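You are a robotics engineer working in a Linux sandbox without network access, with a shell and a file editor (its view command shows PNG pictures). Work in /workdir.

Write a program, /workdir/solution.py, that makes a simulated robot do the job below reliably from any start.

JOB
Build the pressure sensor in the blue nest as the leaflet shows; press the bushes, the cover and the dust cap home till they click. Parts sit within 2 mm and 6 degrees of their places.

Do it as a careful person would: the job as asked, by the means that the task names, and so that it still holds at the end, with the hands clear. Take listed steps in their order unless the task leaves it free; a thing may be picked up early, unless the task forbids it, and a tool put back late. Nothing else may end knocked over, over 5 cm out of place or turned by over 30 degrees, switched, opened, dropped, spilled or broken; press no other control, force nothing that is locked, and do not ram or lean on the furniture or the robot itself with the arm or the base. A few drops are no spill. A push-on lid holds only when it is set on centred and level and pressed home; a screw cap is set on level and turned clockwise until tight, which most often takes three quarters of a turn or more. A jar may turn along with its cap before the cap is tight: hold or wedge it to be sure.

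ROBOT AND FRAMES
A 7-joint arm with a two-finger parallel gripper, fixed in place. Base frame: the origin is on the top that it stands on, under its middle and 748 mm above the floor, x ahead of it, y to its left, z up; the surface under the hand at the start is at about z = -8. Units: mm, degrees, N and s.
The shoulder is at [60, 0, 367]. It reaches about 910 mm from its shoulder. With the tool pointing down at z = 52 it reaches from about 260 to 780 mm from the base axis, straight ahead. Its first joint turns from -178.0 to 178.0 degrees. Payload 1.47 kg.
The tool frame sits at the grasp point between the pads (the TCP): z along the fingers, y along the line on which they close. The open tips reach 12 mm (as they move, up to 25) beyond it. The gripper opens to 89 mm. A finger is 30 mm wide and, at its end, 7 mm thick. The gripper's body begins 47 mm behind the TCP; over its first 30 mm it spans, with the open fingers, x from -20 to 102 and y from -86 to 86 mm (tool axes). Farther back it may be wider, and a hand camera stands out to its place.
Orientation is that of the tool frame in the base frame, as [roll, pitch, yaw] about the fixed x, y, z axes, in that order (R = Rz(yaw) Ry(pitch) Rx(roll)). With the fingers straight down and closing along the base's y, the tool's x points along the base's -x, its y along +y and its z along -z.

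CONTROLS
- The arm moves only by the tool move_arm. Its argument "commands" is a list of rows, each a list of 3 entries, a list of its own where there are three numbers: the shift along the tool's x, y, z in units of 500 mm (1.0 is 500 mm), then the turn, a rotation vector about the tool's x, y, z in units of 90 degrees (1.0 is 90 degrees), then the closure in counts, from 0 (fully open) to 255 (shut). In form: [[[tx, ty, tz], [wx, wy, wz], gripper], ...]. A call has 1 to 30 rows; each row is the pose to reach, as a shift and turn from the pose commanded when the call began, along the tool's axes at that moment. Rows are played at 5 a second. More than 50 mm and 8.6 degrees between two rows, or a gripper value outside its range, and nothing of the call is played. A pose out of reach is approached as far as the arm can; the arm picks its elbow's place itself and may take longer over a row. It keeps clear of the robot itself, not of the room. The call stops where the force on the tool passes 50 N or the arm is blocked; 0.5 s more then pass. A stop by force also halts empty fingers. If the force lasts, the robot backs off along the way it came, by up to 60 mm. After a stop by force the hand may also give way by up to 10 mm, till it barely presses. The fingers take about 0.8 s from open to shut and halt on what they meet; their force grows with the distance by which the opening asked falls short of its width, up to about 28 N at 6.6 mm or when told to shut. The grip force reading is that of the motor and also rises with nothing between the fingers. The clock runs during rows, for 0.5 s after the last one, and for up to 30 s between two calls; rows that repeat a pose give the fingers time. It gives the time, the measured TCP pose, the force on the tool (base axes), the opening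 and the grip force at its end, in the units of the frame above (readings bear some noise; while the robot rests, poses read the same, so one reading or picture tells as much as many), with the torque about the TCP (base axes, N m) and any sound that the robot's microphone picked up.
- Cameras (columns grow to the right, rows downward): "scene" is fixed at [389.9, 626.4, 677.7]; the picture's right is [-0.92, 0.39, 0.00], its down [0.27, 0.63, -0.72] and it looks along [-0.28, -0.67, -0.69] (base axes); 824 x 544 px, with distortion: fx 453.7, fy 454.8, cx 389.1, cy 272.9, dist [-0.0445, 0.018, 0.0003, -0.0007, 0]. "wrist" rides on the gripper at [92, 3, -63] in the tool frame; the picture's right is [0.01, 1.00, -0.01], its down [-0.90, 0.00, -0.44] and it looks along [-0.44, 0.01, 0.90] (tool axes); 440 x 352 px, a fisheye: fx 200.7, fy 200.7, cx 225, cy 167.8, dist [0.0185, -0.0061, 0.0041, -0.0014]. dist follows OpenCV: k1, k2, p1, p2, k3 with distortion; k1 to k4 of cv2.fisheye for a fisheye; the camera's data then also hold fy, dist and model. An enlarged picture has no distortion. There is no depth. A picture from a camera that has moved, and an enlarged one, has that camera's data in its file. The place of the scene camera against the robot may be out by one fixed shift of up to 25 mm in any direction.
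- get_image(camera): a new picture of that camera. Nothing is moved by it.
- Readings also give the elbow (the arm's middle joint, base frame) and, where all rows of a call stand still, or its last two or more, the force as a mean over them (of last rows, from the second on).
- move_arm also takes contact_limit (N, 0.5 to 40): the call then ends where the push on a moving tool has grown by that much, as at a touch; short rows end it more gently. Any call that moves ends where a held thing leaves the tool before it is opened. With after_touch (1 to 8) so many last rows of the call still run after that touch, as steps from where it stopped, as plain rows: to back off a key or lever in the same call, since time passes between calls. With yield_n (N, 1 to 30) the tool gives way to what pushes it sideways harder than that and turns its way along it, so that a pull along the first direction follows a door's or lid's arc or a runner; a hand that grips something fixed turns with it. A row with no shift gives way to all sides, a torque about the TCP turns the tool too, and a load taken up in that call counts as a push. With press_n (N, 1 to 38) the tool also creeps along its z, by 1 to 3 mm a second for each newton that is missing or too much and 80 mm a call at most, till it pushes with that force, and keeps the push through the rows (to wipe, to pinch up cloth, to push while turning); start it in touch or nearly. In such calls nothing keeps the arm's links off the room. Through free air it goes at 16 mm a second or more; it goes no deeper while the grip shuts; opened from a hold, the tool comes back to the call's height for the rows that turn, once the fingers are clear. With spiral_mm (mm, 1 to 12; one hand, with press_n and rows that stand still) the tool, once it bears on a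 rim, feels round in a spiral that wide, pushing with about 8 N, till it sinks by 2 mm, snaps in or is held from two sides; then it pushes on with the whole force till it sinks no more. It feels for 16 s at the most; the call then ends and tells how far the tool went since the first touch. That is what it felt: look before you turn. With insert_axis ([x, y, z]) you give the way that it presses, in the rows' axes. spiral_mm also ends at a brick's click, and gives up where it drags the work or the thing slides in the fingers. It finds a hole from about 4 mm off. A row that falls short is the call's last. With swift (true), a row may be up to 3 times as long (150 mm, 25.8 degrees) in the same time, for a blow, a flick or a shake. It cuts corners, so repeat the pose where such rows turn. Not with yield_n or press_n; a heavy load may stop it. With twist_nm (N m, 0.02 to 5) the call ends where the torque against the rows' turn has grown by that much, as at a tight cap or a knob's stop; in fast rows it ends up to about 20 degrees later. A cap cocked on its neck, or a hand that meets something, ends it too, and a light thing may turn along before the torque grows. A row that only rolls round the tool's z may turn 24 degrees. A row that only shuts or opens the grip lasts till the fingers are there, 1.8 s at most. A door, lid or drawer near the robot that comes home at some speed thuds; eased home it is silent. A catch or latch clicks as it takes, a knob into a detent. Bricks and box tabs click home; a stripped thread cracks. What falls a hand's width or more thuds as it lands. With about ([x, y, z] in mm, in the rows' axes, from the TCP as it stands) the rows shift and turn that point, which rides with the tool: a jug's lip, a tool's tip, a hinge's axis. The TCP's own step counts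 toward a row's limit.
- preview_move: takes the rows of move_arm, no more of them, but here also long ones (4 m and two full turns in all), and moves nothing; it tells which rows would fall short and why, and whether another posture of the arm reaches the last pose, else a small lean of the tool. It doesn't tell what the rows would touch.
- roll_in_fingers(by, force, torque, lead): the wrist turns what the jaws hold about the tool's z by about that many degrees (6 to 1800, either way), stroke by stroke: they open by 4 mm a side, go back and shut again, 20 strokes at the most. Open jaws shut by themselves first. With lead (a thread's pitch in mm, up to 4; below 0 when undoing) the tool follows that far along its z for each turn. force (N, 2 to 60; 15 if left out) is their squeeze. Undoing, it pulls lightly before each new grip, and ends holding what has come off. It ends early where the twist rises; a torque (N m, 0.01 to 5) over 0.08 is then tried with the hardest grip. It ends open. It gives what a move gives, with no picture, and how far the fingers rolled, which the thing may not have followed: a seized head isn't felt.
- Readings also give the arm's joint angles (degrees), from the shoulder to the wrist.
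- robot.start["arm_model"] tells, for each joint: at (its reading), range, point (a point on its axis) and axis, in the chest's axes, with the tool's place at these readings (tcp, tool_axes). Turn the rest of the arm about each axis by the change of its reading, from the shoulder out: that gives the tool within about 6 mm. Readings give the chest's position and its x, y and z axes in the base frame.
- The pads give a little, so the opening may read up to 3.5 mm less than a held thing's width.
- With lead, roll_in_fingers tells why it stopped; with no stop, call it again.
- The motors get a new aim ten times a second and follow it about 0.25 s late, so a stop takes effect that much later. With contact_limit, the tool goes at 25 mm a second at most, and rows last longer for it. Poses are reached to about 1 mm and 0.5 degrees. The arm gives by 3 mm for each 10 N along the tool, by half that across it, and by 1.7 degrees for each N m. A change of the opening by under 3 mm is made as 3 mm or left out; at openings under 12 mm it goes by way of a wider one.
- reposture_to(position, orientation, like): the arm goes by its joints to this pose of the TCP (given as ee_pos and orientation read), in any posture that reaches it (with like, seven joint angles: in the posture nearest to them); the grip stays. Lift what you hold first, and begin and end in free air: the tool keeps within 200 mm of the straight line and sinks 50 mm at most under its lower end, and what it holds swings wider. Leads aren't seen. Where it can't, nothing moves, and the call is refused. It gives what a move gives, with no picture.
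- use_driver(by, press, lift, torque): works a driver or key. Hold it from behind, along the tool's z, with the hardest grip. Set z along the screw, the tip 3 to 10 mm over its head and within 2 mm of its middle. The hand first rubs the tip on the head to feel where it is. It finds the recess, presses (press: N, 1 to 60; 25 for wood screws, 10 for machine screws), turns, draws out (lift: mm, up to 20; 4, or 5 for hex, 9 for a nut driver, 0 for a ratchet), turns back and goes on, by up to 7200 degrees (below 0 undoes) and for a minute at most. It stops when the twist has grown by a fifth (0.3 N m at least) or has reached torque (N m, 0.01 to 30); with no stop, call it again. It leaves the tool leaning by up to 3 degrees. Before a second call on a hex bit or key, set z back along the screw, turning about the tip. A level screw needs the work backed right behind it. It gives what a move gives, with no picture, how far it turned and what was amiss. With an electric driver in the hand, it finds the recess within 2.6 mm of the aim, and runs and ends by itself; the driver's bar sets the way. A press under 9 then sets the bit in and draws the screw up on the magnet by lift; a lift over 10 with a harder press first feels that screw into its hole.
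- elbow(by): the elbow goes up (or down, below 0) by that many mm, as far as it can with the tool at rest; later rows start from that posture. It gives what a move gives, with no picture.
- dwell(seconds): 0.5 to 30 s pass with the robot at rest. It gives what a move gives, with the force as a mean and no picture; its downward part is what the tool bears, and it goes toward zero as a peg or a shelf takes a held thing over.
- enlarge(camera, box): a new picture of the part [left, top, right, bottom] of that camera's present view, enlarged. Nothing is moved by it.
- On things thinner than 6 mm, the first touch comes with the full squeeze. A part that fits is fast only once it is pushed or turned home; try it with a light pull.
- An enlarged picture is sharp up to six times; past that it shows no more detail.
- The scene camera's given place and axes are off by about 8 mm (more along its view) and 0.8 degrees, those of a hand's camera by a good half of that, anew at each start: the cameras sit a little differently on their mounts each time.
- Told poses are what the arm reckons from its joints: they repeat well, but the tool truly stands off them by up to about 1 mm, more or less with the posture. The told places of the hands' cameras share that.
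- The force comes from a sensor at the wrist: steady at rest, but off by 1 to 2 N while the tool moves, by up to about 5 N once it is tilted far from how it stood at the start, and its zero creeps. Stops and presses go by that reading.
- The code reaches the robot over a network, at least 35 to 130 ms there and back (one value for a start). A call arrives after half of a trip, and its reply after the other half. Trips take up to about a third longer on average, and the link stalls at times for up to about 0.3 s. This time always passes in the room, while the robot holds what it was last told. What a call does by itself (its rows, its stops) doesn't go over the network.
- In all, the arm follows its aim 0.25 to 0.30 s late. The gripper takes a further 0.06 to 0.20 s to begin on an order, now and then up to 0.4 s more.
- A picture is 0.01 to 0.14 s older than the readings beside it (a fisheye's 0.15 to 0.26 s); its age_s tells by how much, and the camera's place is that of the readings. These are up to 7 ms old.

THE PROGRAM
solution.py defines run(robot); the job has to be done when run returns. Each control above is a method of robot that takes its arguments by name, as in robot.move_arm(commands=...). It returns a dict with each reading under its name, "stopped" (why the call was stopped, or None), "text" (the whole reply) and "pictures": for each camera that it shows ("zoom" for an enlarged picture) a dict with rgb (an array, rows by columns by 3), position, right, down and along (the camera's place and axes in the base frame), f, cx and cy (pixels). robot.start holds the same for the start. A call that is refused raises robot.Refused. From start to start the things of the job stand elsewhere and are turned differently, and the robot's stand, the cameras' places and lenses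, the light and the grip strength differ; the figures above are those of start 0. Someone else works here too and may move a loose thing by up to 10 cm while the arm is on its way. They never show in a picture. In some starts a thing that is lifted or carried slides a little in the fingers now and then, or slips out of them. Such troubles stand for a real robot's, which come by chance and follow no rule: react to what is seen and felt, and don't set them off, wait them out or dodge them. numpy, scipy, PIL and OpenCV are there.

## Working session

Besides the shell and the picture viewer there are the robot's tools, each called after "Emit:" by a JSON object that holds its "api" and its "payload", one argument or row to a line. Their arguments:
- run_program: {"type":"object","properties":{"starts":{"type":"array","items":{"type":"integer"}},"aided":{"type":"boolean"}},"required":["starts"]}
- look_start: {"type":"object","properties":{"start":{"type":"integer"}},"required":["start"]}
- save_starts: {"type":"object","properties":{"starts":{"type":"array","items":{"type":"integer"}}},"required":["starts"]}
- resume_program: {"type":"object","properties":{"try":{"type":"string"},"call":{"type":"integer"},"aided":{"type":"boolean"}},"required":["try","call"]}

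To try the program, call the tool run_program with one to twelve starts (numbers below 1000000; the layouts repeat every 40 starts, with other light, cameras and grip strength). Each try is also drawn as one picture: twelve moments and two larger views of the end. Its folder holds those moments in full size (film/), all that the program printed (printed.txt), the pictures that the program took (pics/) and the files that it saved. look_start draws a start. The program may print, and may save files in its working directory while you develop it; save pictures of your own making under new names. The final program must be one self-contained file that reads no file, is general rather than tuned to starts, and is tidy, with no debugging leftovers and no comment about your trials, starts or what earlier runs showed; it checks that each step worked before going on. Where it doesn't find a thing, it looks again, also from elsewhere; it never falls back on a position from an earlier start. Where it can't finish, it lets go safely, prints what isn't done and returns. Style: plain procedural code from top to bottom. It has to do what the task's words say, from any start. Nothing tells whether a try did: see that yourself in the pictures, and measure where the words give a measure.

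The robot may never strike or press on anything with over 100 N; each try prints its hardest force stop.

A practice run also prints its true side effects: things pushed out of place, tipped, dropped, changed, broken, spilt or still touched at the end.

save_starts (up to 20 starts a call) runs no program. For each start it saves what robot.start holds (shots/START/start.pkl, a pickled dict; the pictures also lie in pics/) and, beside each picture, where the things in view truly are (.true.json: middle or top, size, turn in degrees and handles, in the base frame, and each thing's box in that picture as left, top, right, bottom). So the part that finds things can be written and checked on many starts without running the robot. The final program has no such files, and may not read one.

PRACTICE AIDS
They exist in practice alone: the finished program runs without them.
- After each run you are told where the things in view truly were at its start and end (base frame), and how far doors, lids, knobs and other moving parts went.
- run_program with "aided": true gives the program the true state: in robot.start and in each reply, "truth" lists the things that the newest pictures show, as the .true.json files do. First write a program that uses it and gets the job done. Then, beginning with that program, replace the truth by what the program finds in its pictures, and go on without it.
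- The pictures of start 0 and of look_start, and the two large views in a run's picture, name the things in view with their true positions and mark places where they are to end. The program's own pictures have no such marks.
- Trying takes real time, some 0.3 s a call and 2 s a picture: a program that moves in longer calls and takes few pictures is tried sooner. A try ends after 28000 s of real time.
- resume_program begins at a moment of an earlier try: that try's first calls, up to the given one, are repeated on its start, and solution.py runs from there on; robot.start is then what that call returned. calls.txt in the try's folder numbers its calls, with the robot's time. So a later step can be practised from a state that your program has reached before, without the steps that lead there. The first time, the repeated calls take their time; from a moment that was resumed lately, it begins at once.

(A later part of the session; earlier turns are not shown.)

View /workdir/view/s.png

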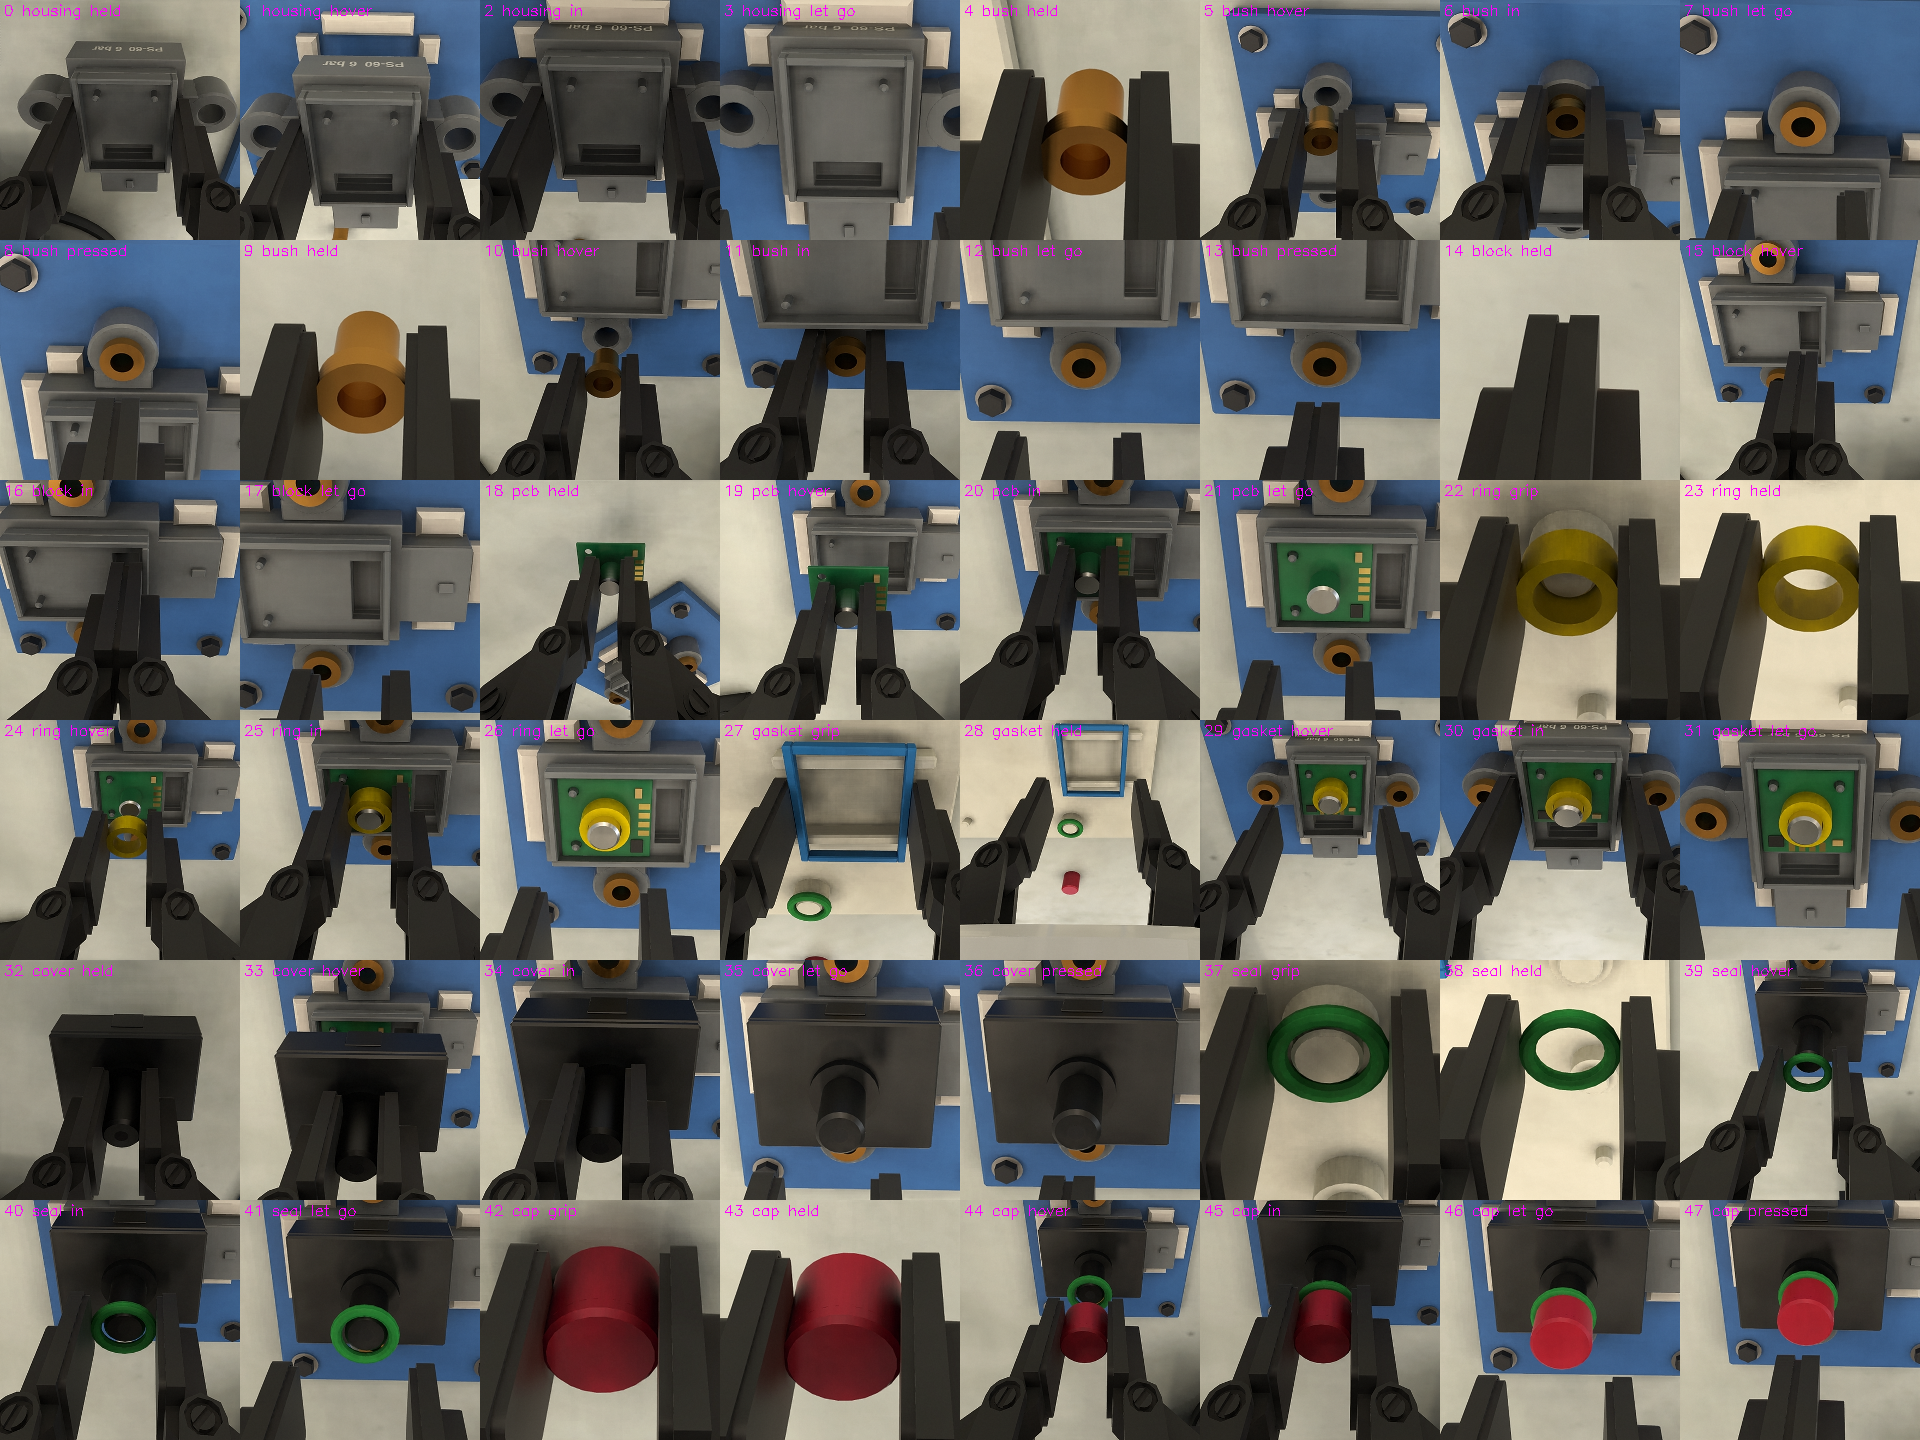

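```bash
cd /workdir && ls -la . dev runs view | head -100 && cat dev/base.py
```

```text
.:
total 44
drwxr-xr-x  8 agent agent 4096 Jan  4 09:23 .
drwxr-xr-x 22 root  root  4096 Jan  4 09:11 ..
drwxr-xr-x  2 agent agent 4096 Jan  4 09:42 dev
drwxr-xr-x  2 agent agent 4096 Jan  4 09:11 pics
drwxr-xr-x  8 agent agent 4096 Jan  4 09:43 runs
drwxr-xr-x 42 agent agent 4096 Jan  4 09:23 shots
-rw-r--r--  1 agent agent 8515 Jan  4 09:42 solution.py
drwxr-xr-x  3 agent agent 4096 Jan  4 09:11 start0
drwxr-xr-x  2 agent agent 4096 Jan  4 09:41 view

dev:
total 148
drwxr-xr-x 2 agent agent  4096 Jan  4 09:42 .
drwxr-xr-x 8 agent agent  4096 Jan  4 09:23 ..
-rw-r--r-- 1 agent agent   145 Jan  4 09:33 a1.py
-rw-r--r-- 1 agent agent  2371 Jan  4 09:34 a2.py
-rw-r--r-- 1 agent agent  2364 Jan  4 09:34 a3.py
-rw-r--r-- 1 agent agent   515 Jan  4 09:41 a4.py
-rw-r--r-- 1 agent agent  1972 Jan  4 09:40 a5.py
-rw-r--r-- 1 agent agent  4516 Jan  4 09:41 a6.py
-rw-r--r-- 1 agent agent  2718 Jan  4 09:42 a7.py
-rw-r--r-- 1 agent agent  4944 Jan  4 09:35 base.py
-rw-r--r-- 1 agent agent   550 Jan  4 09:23 mont.py
-rw-r--r-- 1 agent agent  6257 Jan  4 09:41 mt.py
-rw-r--r-- 1 agent agent   889 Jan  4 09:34 nestfit.pkl
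-rw-r--r-- 1 agent agent   889 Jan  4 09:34 nestfit2.pkl
-rw-r--r-- 1 agent agent   923 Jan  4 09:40 nestfit3.pkl
-rw-r--r-- 1 agent agent   611 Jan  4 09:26 show.py
-rw-r--r-- 1 agent agent 71630 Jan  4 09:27 truth40.pkl

runs:
total 32
drwxr-xr-x 8 agent agent 4096 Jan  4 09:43 .
drwxr-xr-x 8 agent agent 4096 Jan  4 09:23 ..
drwxr-xr-x 3 agent agent 4096 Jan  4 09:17 002_start1
drwxr-xr-x 4 agent agent 4096 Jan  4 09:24 004_start8
drwxr-xr-x 4 agent agent 4096 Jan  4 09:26 005_start0
drwxr-xr-x 4 agent agent 4096 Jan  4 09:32 006_start0
drwxr-xr-x 4 agent agent 4096 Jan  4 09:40 007_start0
drwxr-xr-x 4 agent agent 4096 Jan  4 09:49 008_start0

view:
total 26348
drwxr-xr-x 2 agent agent    4096 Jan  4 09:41 .
drwxr-xr-x 8 agent agent    4096 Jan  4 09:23 ..
-rw-r--r-- 1 agent agent 2251601 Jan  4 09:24 leaf.png
-rw-r--r-- 1 agent agent 4821621 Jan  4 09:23 m0.png
-rw-r--r-- 1 agent agent 4631987 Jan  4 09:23 m1.png
-rw-r--r-- 1 agent agent 4841016 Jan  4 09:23 m2.png
-rw-r--r-- 1 agent agent 4862234 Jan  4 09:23 m3.png
-rw-r--r-- 1 agent agent 3758825 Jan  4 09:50 s.png
-rw-r--r-- 1 agent agent 1792402 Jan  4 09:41 s2.png
import numpy as np, cv2, pickle, time
from scipy.spatial.transform import Rotation as Rot
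LOG=[]
S={}
def pose_of(r):
    return np.array(r['ee_pos'],float), Rot.from_euler('xyz',r['orientation'],degrees=True).as_matrix()
def down(az,tilt=0.0):
    a=np.radians(az); x=np.array([np.cos(a),np.sin(a),0]); z=np.array([0,0,-1.]); 
    return np.column_stack([x,np.cross(z,x),z])@Rot.from_euler('y',tilt,degrees=True).as_matrix()
def rows_to(p0,R0,way,grip,step=45,turn=8):
    rows=[]; p,R=p0,R0
    for q,Q in way:
        w=Rot.from_matrix(R.T@Q).as_rotvec()
        n=max(1,int(np.ceil(max(np.linalg.norm(q-p)/step,np.degrees(np.linalg.norm(w))/turn))))
        for i in range(1,n+1):
            pi=p+(q-p)*i/n; Ri=R@Rot.from_rotvec(w*i/n).as_matrix()
            rows.append([list(R0.T@(pi-p0)/500),list(Rot.from_matrix(R0.T@Ri).as_rotvec()/(np.pi/2)),grip])
        p,R=q,Q
    return rows
def go(robot,q,Q=None,grip=None,step=45,**kw):
    if grip is not None: S['grip']=grip
    q=np.array(q,float)
    while True:
        p,R=pose_of(S['r'])
        rows=rows_to(p,R,[(q,R if Q is None else Q)],S['grip'],step)
        t=time.time()
        S['r']=r=robot.move_arm(commands=rows[:30],**kw)
        if len(rows)<=30 or r['stopped']: break
    p,R=pose_of(r)
    print('go',q.round(1),'err',(p-q).round(2),None if Q is None else Rot.from_matrix(R@Q.T).as_rotvec(degrees=True).round(2),r['stopped'],r['ft_force'],r['gripper_width'],r['joint angles'],list(r['pictures']),round(time.time()-t,2))
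    return r
def snap(robot,tag,box=None,cam='wrist'):
    t=time.time()
    r=robot.get_image(camera=cam) if box is None else robot.enlarge(camera=cam,box=[int(b) for b in box])
    p=dict(list(r['pictures'].values())[0]); p['tag']=tag; p['pose']=pose_of(S['r']); p['truth']=r.get('truth'); p['box']=box; p['width']=S['r']['gripper_width']; p['q']=S['r']['joint angles']
    LOG.append(p); print('snap',len(LOG)-1,tag,box,p['f'],p['cx'],p['cy'],p['rgb'].shape,round(time.time()-t,2))
    return p
def begin(robot):
    S['r']=robot.start; S['grip']=0
    if 'wrist' in robot.start['pictures']: w=robot.start['pictures']['wrist']
    else: w=robot.get_image(camera='wrist')['pictures']['wrist']
    p,R=pose_of(robot.start)
    S['cp']=R.T@(w['position']-p); S['cR']=R.T@np.column_stack([w['right'],w['down'],w['along']]); S['w']=w
    print('cam',S['cp'],S['cR'])
def fish(X):
    p,R=pose_of(S['r']); w=S['w']
    c=((np.atleast_2d(X)-p)@R-S['cp'])@S['cR']
    rr=np.hypot(c[:,0],c[:,1]); th=np.arctan2(rr,c[:,2]); k=w['dist']
    d=th*(1+k[0]*th**2+k[1]*th**4+k[2]*th**6+k[3]*th**8)/np.maximum(rr,1e-9)
    return np.column_stack([w['cx']+w['f']*d*c[:,0],w['cy']+w['fy']*d*c[:,1]]),np.linalg.norm(c,axis=1)
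def zoom(robot,tag,X,rad):
    uv,d=fish(np.array(X,float)); h=max(S['w']['f']*rad/d[0],20); u,v=uv[0]
    h=min(h,175); u=np.clip(u,h,440-h); v=np.clip(v,h,352-h)
    return snap(robot,tag,[u-h,v-h,u+h,v+h])
def dump(): pickle.dump(LOG,open('log.pkl','wb'))
def fk(q):
    A=S['arm']; R=np.eye(3); t=np.array([0,0,367.]); P=[];W=[]
    for a,p,d in zip(A['axis'],A['point'],np.radians(np.array(q)-A['at'])):
        a=np.array(a)/np.linalg.norm(a); p=np.array(p); P.append(R@p+t); W.append(R@a)
        r=cv2.Rodrigues(a*d)[0]; t=t+R@(p-r@p); R=R@r
    return R@A['tcp']+t,R@np.array(A['tool_axes']).T,np.array(P),np.array(W)
def ik(p,R):
    az=np.degrees(np.arctan2(p[1],p[0]-60)); sp=(az-np.degrees(np.arctan2(R[1,0],R[0,0]))+180)%360-180
    q=np.array([az,20,0,125,0,35,sp]); w=np.array([1,1,.25,1,1,1,1])
    for i in range(60):
        t,Q,P,W=fk(q); e=np.r_[p-t,200*Rot.from_matrix(R@Q.T).as_rotvec()]
        if np.linalg.norm(e)<0.05: return q
        J=np.vstack([np.cross(W,t-P).T,200*W.T])*w
        d=np.degrees(w*(J.T@np.linalg.solve(J@J.T+25*np.eye(6),e))); q=q+d*min(1,15/abs(d).max())
        q=np.clip(q,*np.array(S['arm']['range']).T)
    return None
def rep(robot,q,Q):
    q=np.array(q,float); j=ik(q,Q)
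    if j is None: print('no ik',q); return None
    t=time.time(); t0=S['r']['t']
    try: r=S['r']=robot.reposture_to(position=list(q),orientation=list(Rot.from_matrix(Q).as_euler('xyz',degrees=True)),like=list(j))
    except robot.Refused as e: print('refused',q,j.round(),e); return None
    p,R=pose_of(r)
    print('rep',q.round(1),'err',(p-q).round(2),Rot.from_matrix(R@Q.T).as_rotvec(degrees=True).round(2),r['stopped'],j.round(),r['joint angles'],(fk(r['joint angles'])[0]-p).round(1),round(r['t']-t0,1),round(time.time()-t,2))
    return r
def view(robot,tag,c,az,tilt,dist,rad,off=0,side=0):
    Q=down(az,tilt)
    d=Q@S['cR']@Rot.from_rotvec([-off,side,0],degrees=True).apply([0,0,1])
    q=np.array(c,float)-d*dist-Q@S['cp']
    p,R=pose_of(S['r'])
    if ik(q,Q) is None: print('skip'); return
    if p[2]<80: go(robot,[p[0],p[1],90],None)
    if not rep(robot,[q[0],q[1],max(q[2],90)],Q): return
    if q[2]<90: go(robot,q,Q)
    S['r']=robot.dwell(seconds=0.5)
    return zoom(robot,tag,c,rad)
```

```bash
cd /workdir && cat dev/mt.py && cat dev/show.py && sed -n '/^def run/,$p' solution.py
```

```text
import numpy as np, cv2, pickle
from scipy.spatial.transform import Rotation as Rot
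from scipy.spatial import ConvexHull
from scipy.optimize import least_squares
def T(R=np.eye(3),p=(0,0,0)):
    M=np.eye(4); M[:3,:3]=R; M[:3,3]=p; return M
def Tv(v): return T(Rot.from_rotvec(v[3:6],degrees=True).as_matrix(),v[:3])
def flat(x,y,z,yaw): return Tv([x,y,z,0,0,yaw])
def ap(M,P): return P@M[:3,:3].T+M[:3,3]
inv=np.linalg.inv
def cam(p):
    R=np.column_stack([p['right'],p['down'],p['along']]); u,_,v=np.linalg.svd(R)
    return T(u@v,p['position'])
def proj(p,C):
    return C[:,:2]/C[:,2:]*p['f']+[p['cx'],p['cy']]
def ortho(p,C,M,half,res,grid=10):
    n=int(2*half*res); g=(np.arange(n)+.5)/res-half
    X,Y=np.meshgrid(g,-g); P=np.column_stack([X.ravel(),Y.ravel(),0*X.ravel()])
    uv=proj(p,ap(inv(C)@M,P)).astype(np.float32).reshape(n,n,2)
    im=cv2.remap(p['rgb'],uv[...,0],uv[...,1],cv2.INTER_CUBIC)
    if grid:
        o=im.copy()
        for k in np.arange(-(half//grid)*grid,half,grid):
            u=int(round((k+half)*res-.5)); cv2.line(o,(u,0),(u,n),(255,0,255),1); cv2.line(o,(0,u),(n,u),(255,0,255),1)
        im=cv2.addWeighted(im,.8,o,.2,0)
        for k in np.arange(-(half//grid)*grid,half,grid):
            u=int((k+half)*res); cv2.putText(im,'%d'%k,(u-8,12),0,.35,(255,0,0),1); cv2.putText(im,'%d'%-k,(0,u+4),0,.35,(255,0,0),1)
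    return im
def rect(x0,x1,y0,y1,z,i=0): return np.array([[x0+i,y0+i,z],[x1-i,y0+i,z],[x1-i,y1-i,z],[x0+i,y1-i,z]],float)
def circ(x,y,r,z,n=32):
    a=np.arange(n)*2*np.pi/n; r=r*(1+(np.pi/n)**2/3); return np.column_stack([x+r*np.cos(a),y+r*np.sin(a),np.full(n,float(z))])
def box(x0,x1,y0,y1,z0,z1,c=0.0,h=None):
    if not c: return np.vstack([rect(x0,x1,y0,y1,z0),rect(x0,x1,y0,y1,z1)])
    return np.vstack([rect(x0,x1,y0,y1,z0),rect(x0,x1,y0,y1,z1-(c if h is None else h)),rect(x0,x1,y0,y1,z1,c)])
def cbox(x0,x1,y0,y1,z0,z1,c):
    return np.vstack([rect(x0,x1,y0,y1,z,c) for z in (z0,z1)]+[rect(x0+a,x1-a,y0+c-a,y1-c+a,z) for z in (z0+c,z1-c) for a in (0,c)])
def lathe(x,y,*prof): return np.vstack([circ(x,y,r,z) for r,z in prof])
def hidden(P,eye,solids,eps=0.12):
    D=eye-P; h=np.zeros(len(P),bool)
    for V in solids:
        E=np.unique(ConvexHull(V).equations.round(5),axis=0)
        a=P@E[:,:3].T+E[:,3]+eps; b=D@E[:,:3].T; t=-a/np.where(abs(b)<1e-9,1e-9,b)
        h|=np.maximum(np.where(b<0,t,-1).max(1),0)<np.where(b>=0,t,9).min(1)
    return h
def samples(p,CM,model,step=4):
    """model: dict(solid=[V], loop=[V], blind=[V]); returns index pairs + fraction"""
    S=model['solid']; Lp=model.get('loop',[]); V=np.vstack(S+Lp); uv=proj(p,ap(CM,V)); I=[];J=[];F=[];G=[]; o=0
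    for k,W in enumerate(S+Lp):
        ids=o+(cv2.convexHull(uv[o:o+len(W)].astype(np.float32),returnPoints=False).ravel() if k<len(S) else np.arange(len(W))); o+=len(W)
        nx=np.roll(ids,-1); l=np.linalg.norm(uv[nx]-uv[ids],axis=1); c=np.r_[0,np.cumsum(l)]
        t=np.arange(step/2,min(c[-1],2e4),step); e=np.searchsorted(c,t)-1
        I+=[ids[e]];J+=[nx[e]];F+=[(t-c[e])/l[e]];G+=[np.full(len(e),k)]
    I,J,F,G=map(np.concatenate,(I,J,F,G)); P=V[I]+(V[J]-V[I])*F[:,None]; u=proj(p,ap(CM,P))
    d=uv[J]-uv[I]; N=np.column_stack([d[:,1],-d[:,0]])/np.linalg.norm(d,axis=1)[:,None]
    h,w=p['rgb'].shape[:2]
    ok=(u[:,0]>4)&(u[:,0]<w-5)&(u[:,1]>4)&(u[:,1]<h-5)&~hidden(P,inv(CM)[:3,3],S+model.get('blind',[]))
    return I[ok],J[ok],F[ok],u[ok],N[ok],G[ok]
def search(p,u,N,L,thr=0.012):
    if 'sm' not in p: p['sm']=cv2.GaussianBlur(np.sqrt(p['rgb'].astype(np.float32)/255) if p.get('gam') else p['rgb'].astype(np.float32)/255,(0,0),0.8)
    t=np.arange(-L-1,L+1.01,0.5); Tn=np.column_stack([-N[:,1],N[:,0]]); pr=0
    for s in (-1.5,0,1.5):
        q=(u[:,None]+N[:,None]*t[None,:,None]+s*Tn[:,None]).astype(np.float32)
        pr=pr+cv2.remap(p['sm'],q[...,0],q[...,1],cv2.INTER_LINEAR,borderMode=cv2.BORDER_REPLICATE)/3
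    g=np.linalg.norm(pr[:,2:]-pr[:,:-2],axis=2); t=t[1:-1]
    pk=(g[:,1:-1]>=g[:,2:])&(g[:,1:-1]>g[:,:-2])
    sc=np.where(pk,np.sqrt(g[:,1:-1])*np.exp(-0.5*(t[1:-1]/(0.6*L))**2),0); k=sc.argmax(1)+1; r=np.arange(len(u))
    a,b,c=g[r,k-1],g[r,k],g[r,k+1]; d=t[k]+0.5*0.5*(a-c)/np.minimum(a-2*b+c,-1e-9)
    return d,(sc.max(1)>0)&(b>thr),b
def bundle(x,free,scene,Ls=(10,6,4,3,2,2),prior=None,verbose=True):
    """scene(x)->list of (pic, cam<-model matrix, model)"""
    x=dict(x); x0=dict(x)
    for L in Ls:
        obs=[]
        for p,CM,m in scene(x):
            I,J,F,u,N,G=samples(p,CM,m)
            if len(I)==0: obs.append((I,J,F,u,N)); continue
            d,ok,b=search(p,u,N,L)
            obs.append((I[ok],J[ok],F[ok],(u+N*d[:,None])[ok],N[ok]))
        def res(v):
            y=dict(x); y.update(zip(free,v)); out=[]
            for (p,CM,m),(I,J,F,q,N) in zip(scene(y),obs):
                V=np.vstack(m['solid']+m.get('loop',[])); P=V[I]+(V[J]-V[I])*F[:,None]
                out.append(((proj(p,ap(CM,P))-q)*N).sum(1))
            out.append(np.array([(y[k]-x0[k])/(prior or {}).get(k,5.) for k in free]))
            return np.concatenate(out)
        v=np.array([x[k] for k in free],float); r0=res(v)
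        Jm=np.column_stack([(res(v+1e-3*e)-r0)/1e-3 for e in np.eye(len(v))]); dv=0*v
        for it in range(15):
            r=r0+Jm@dv; w=1/(1+(r/(0.2*L))**2); w[-len(v):]=1
            dv=-np.linalg.solve(Jm.T@(Jm*w[:,None]),Jm.T@(w*r0))
        x.update(zip(free,v+dv)); r=res(v+dv)
        if verbose: print('L',L,'n',len(r),'med',np.median(abs(r)).round(3))
    return x
def overlay(p,CM,m,k=2,gam=1):
    im=cv2.resize((255*(p['rgb']/255)**gam).astype(np.uint8),None,fx=k,fy=k,interpolation=cv2.INTER_CUBIC)
    I,J,F,u,N,G=samples(p,CM,m,3)
    for a in (u+.5)*k-.5: im[int(round(a[1])),int(round(a[0]))]=(255,0,255); im[int(round(a[1]))+1,int(round(a[0]))]=(255,0,255)
    return im
def save(ims,n,name='s'):
    h=max(i.shape[0] for i in ims); w=max(i.shape[1] for i in ims)
    ims=[np.pad(i,((0,h-i.shape[0]),(0,w-i.shape[1]),(0,0))) for i in ims]
    while len(ims)%n: ims.append(ims[0]*0)
    cv2.imwrite(f'/workdir/view/{name}.png',np.vstack([np.hstack(ims[i:i+n]) for i in range(0,len(ims),n)])[...,::-1])
def pr(x,keys=None): print({k:round(float(x[k]),2) for k in (keys or x)})
M0=Tv([6.98,2.28,-4.4,-0.35,-0.25,-0.57])
import pickle,sys,cv2,numpy as np
L=pickle.load(open(sys.argv[1]+'/log.pkl','rb'))
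idx=eval(sys.argv[2]); n=int(sys.argv[3]); sz=int(sys.argv[4]) if len(sys.argv)>4 else 440
ims=[]
for i in idx:
    p=L[i]; im=p['rgb']; k=sz/max(im.shape[:2]); im=cv2.resize(im,None,fx=k,fy=k,interpolation=cv2.INTER_CUBIC)
    o=np.zeros((sz,sz,3),np.uint8); o[:im.shape[0],:im.shape[1]]=im[:sz,:sz]
    cv2.putText(o,f"{i} {p['tag']}",(3,15),0,0.5,(255,0,255),1); ims.append(o)
while len(ims)%n: ims.append(ims[0]*0)
cv2.imwrite('/workdir/view/s.png',np.vstack([np.hstack(ims[i:i+n]) for i in range(0,len(ims),n)])[...,::-1])
def run(robot):
    begin(robot); S['arm']=robot.start['arm_model']
    S['cp']=S['cp']+S['cR']@[7,2.3,-4.4]
    Rn=Rot.from_euler('z',-2.3,degrees=True).as_matrix(); H=np.array([290.72,219.4,4.8])+Rn@[0,12*K,0]
    # name, pos, yaw, grasp dir (tool x in part), width, tip height, seat, seat yaw, press height
    plan=[('housing',(116.3,295.85,-8.3),3.15,90,42,17,(0,0,0),0,None),
     ('bush',(615.1,125.4,-8.3),0,0,16,10,(40,0,0),0,17),
     ('bush',(257,72,-8.3),20,0,16,13.2,(-40,0,0),0,17),
     ('block',(437.27,52.67,-8.3),15.3,0,10,11,(0,-19,12),0,None),
     ('pcb',(377,357.8,-8.3),43.5,0,12,6,(0,6,20),0,None),
     ('ring',(576.2,176.7,7.8),0,0,19,1,(0,6,21.6),0,None),
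     ('gasket',(651.7,260.6,7.8),3.36,90,50,-2,(0,0,16),0,None),
     ('cover',(62.15,381.95,-8.3),100.1,0,15,24,(0,0,20),0,46),
     ('seal',(629.9,180.5,7.8),0,0,23.8,-2,(0,0,42.6),0,None),
     ('cap',(626.8,58.5,-8.3),0,0,20.4,4,(0,0,52),0,16)]
    try:
        rep(robot,[300,300,330],down(120))
        for n,p,yaw,gd,w,th,seat,sy,ph in plan:
            print('=====',n); w*=K; th*=K
            Q=down(yaw+gd); dz=th+tip(w); q=np.array(p)+[0,0,dz]
            rep(robot,[q[0],q[1],70 if p[0]==257 else 130],Q); grip(robot,w+12); go(robot,q+[0,0,25],Q); fine(robot,q,Q)
            if n in('ring','gasket','seal','cap'):
                grip(robot,w-2); zoom(robot,n+' grip',q-[0,0,dz-5],max(w*.8,22))
            else: grip(robot,0)
            go(robot,q+[0,0,40],Q); zoom(robot,n+' held',q-[0,0,dz-45],max(w,22) if n not in('cover','housing','pcb') else 55)
            Q=down(-2.3+sy+gd); t=H+Rn@seat*K; q=t+[0,0,dz]
            go(robot,pose_of(S['r'])[0]+[30 if p[0]==257 else 0,0,50])
            rep(robot,q+[0,0,60],Q)
            fine(robot,q+[0,0,30],Q); zoom(robot,n+' hover',t+[0,0,20],55)
            low={'bush':17.5-th,'block':2.5,'ring':3.5,'gasket':4,'seal':3}.get(n,-2)
            r=go(robot,q+[0,0,low],Q,step=1.5,contact_limit=6); print('left',r['ee_pos'][2]-q[2],r['torque'],extra(r))
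            zoom(robot,n+' in',t+[0,0,10],45)
            grip(robot,w+5); go(robot,q+[0,0,60],Q); zoom(robot,n+' let go',t+[0,0,10],45)
            if ph:
                grip(robot,0); q=t+[0,0,ph*K+tip(0)]; go(robot,q+[0,0,15],Q)
                r=go(robot,q+[0,0,-6],Q,step=1.5,contact_limit=3); print('touch',r['ee_pos'][2]-q[2],extra(r))
                for f in (10,20,30,38):
                    r=S['r']=robot.move_arm(commands=[[[0,0,0],[0,0,0],255]]*8,press_n=f); print('press',f,r['ee_pos'][2]-q[2],r['ft_force'],extra(r))
                go(robot,q+[0,0,50],Q); zoom(robot,n+' pressed',t+[0,0,10],45)
            print([ (t['name'],t['centre'],t['foot_top_z'],t['yaw'],t['tilt']) for t in LOG[-1]['truth'] if abs(t['centre'][0]-290)<60 and abs(t['centre'][1]-220)<60])
            p=pose_of(S['r'])[0]; go(robot,[p[0],p[1],140])
    finally: dump()
```

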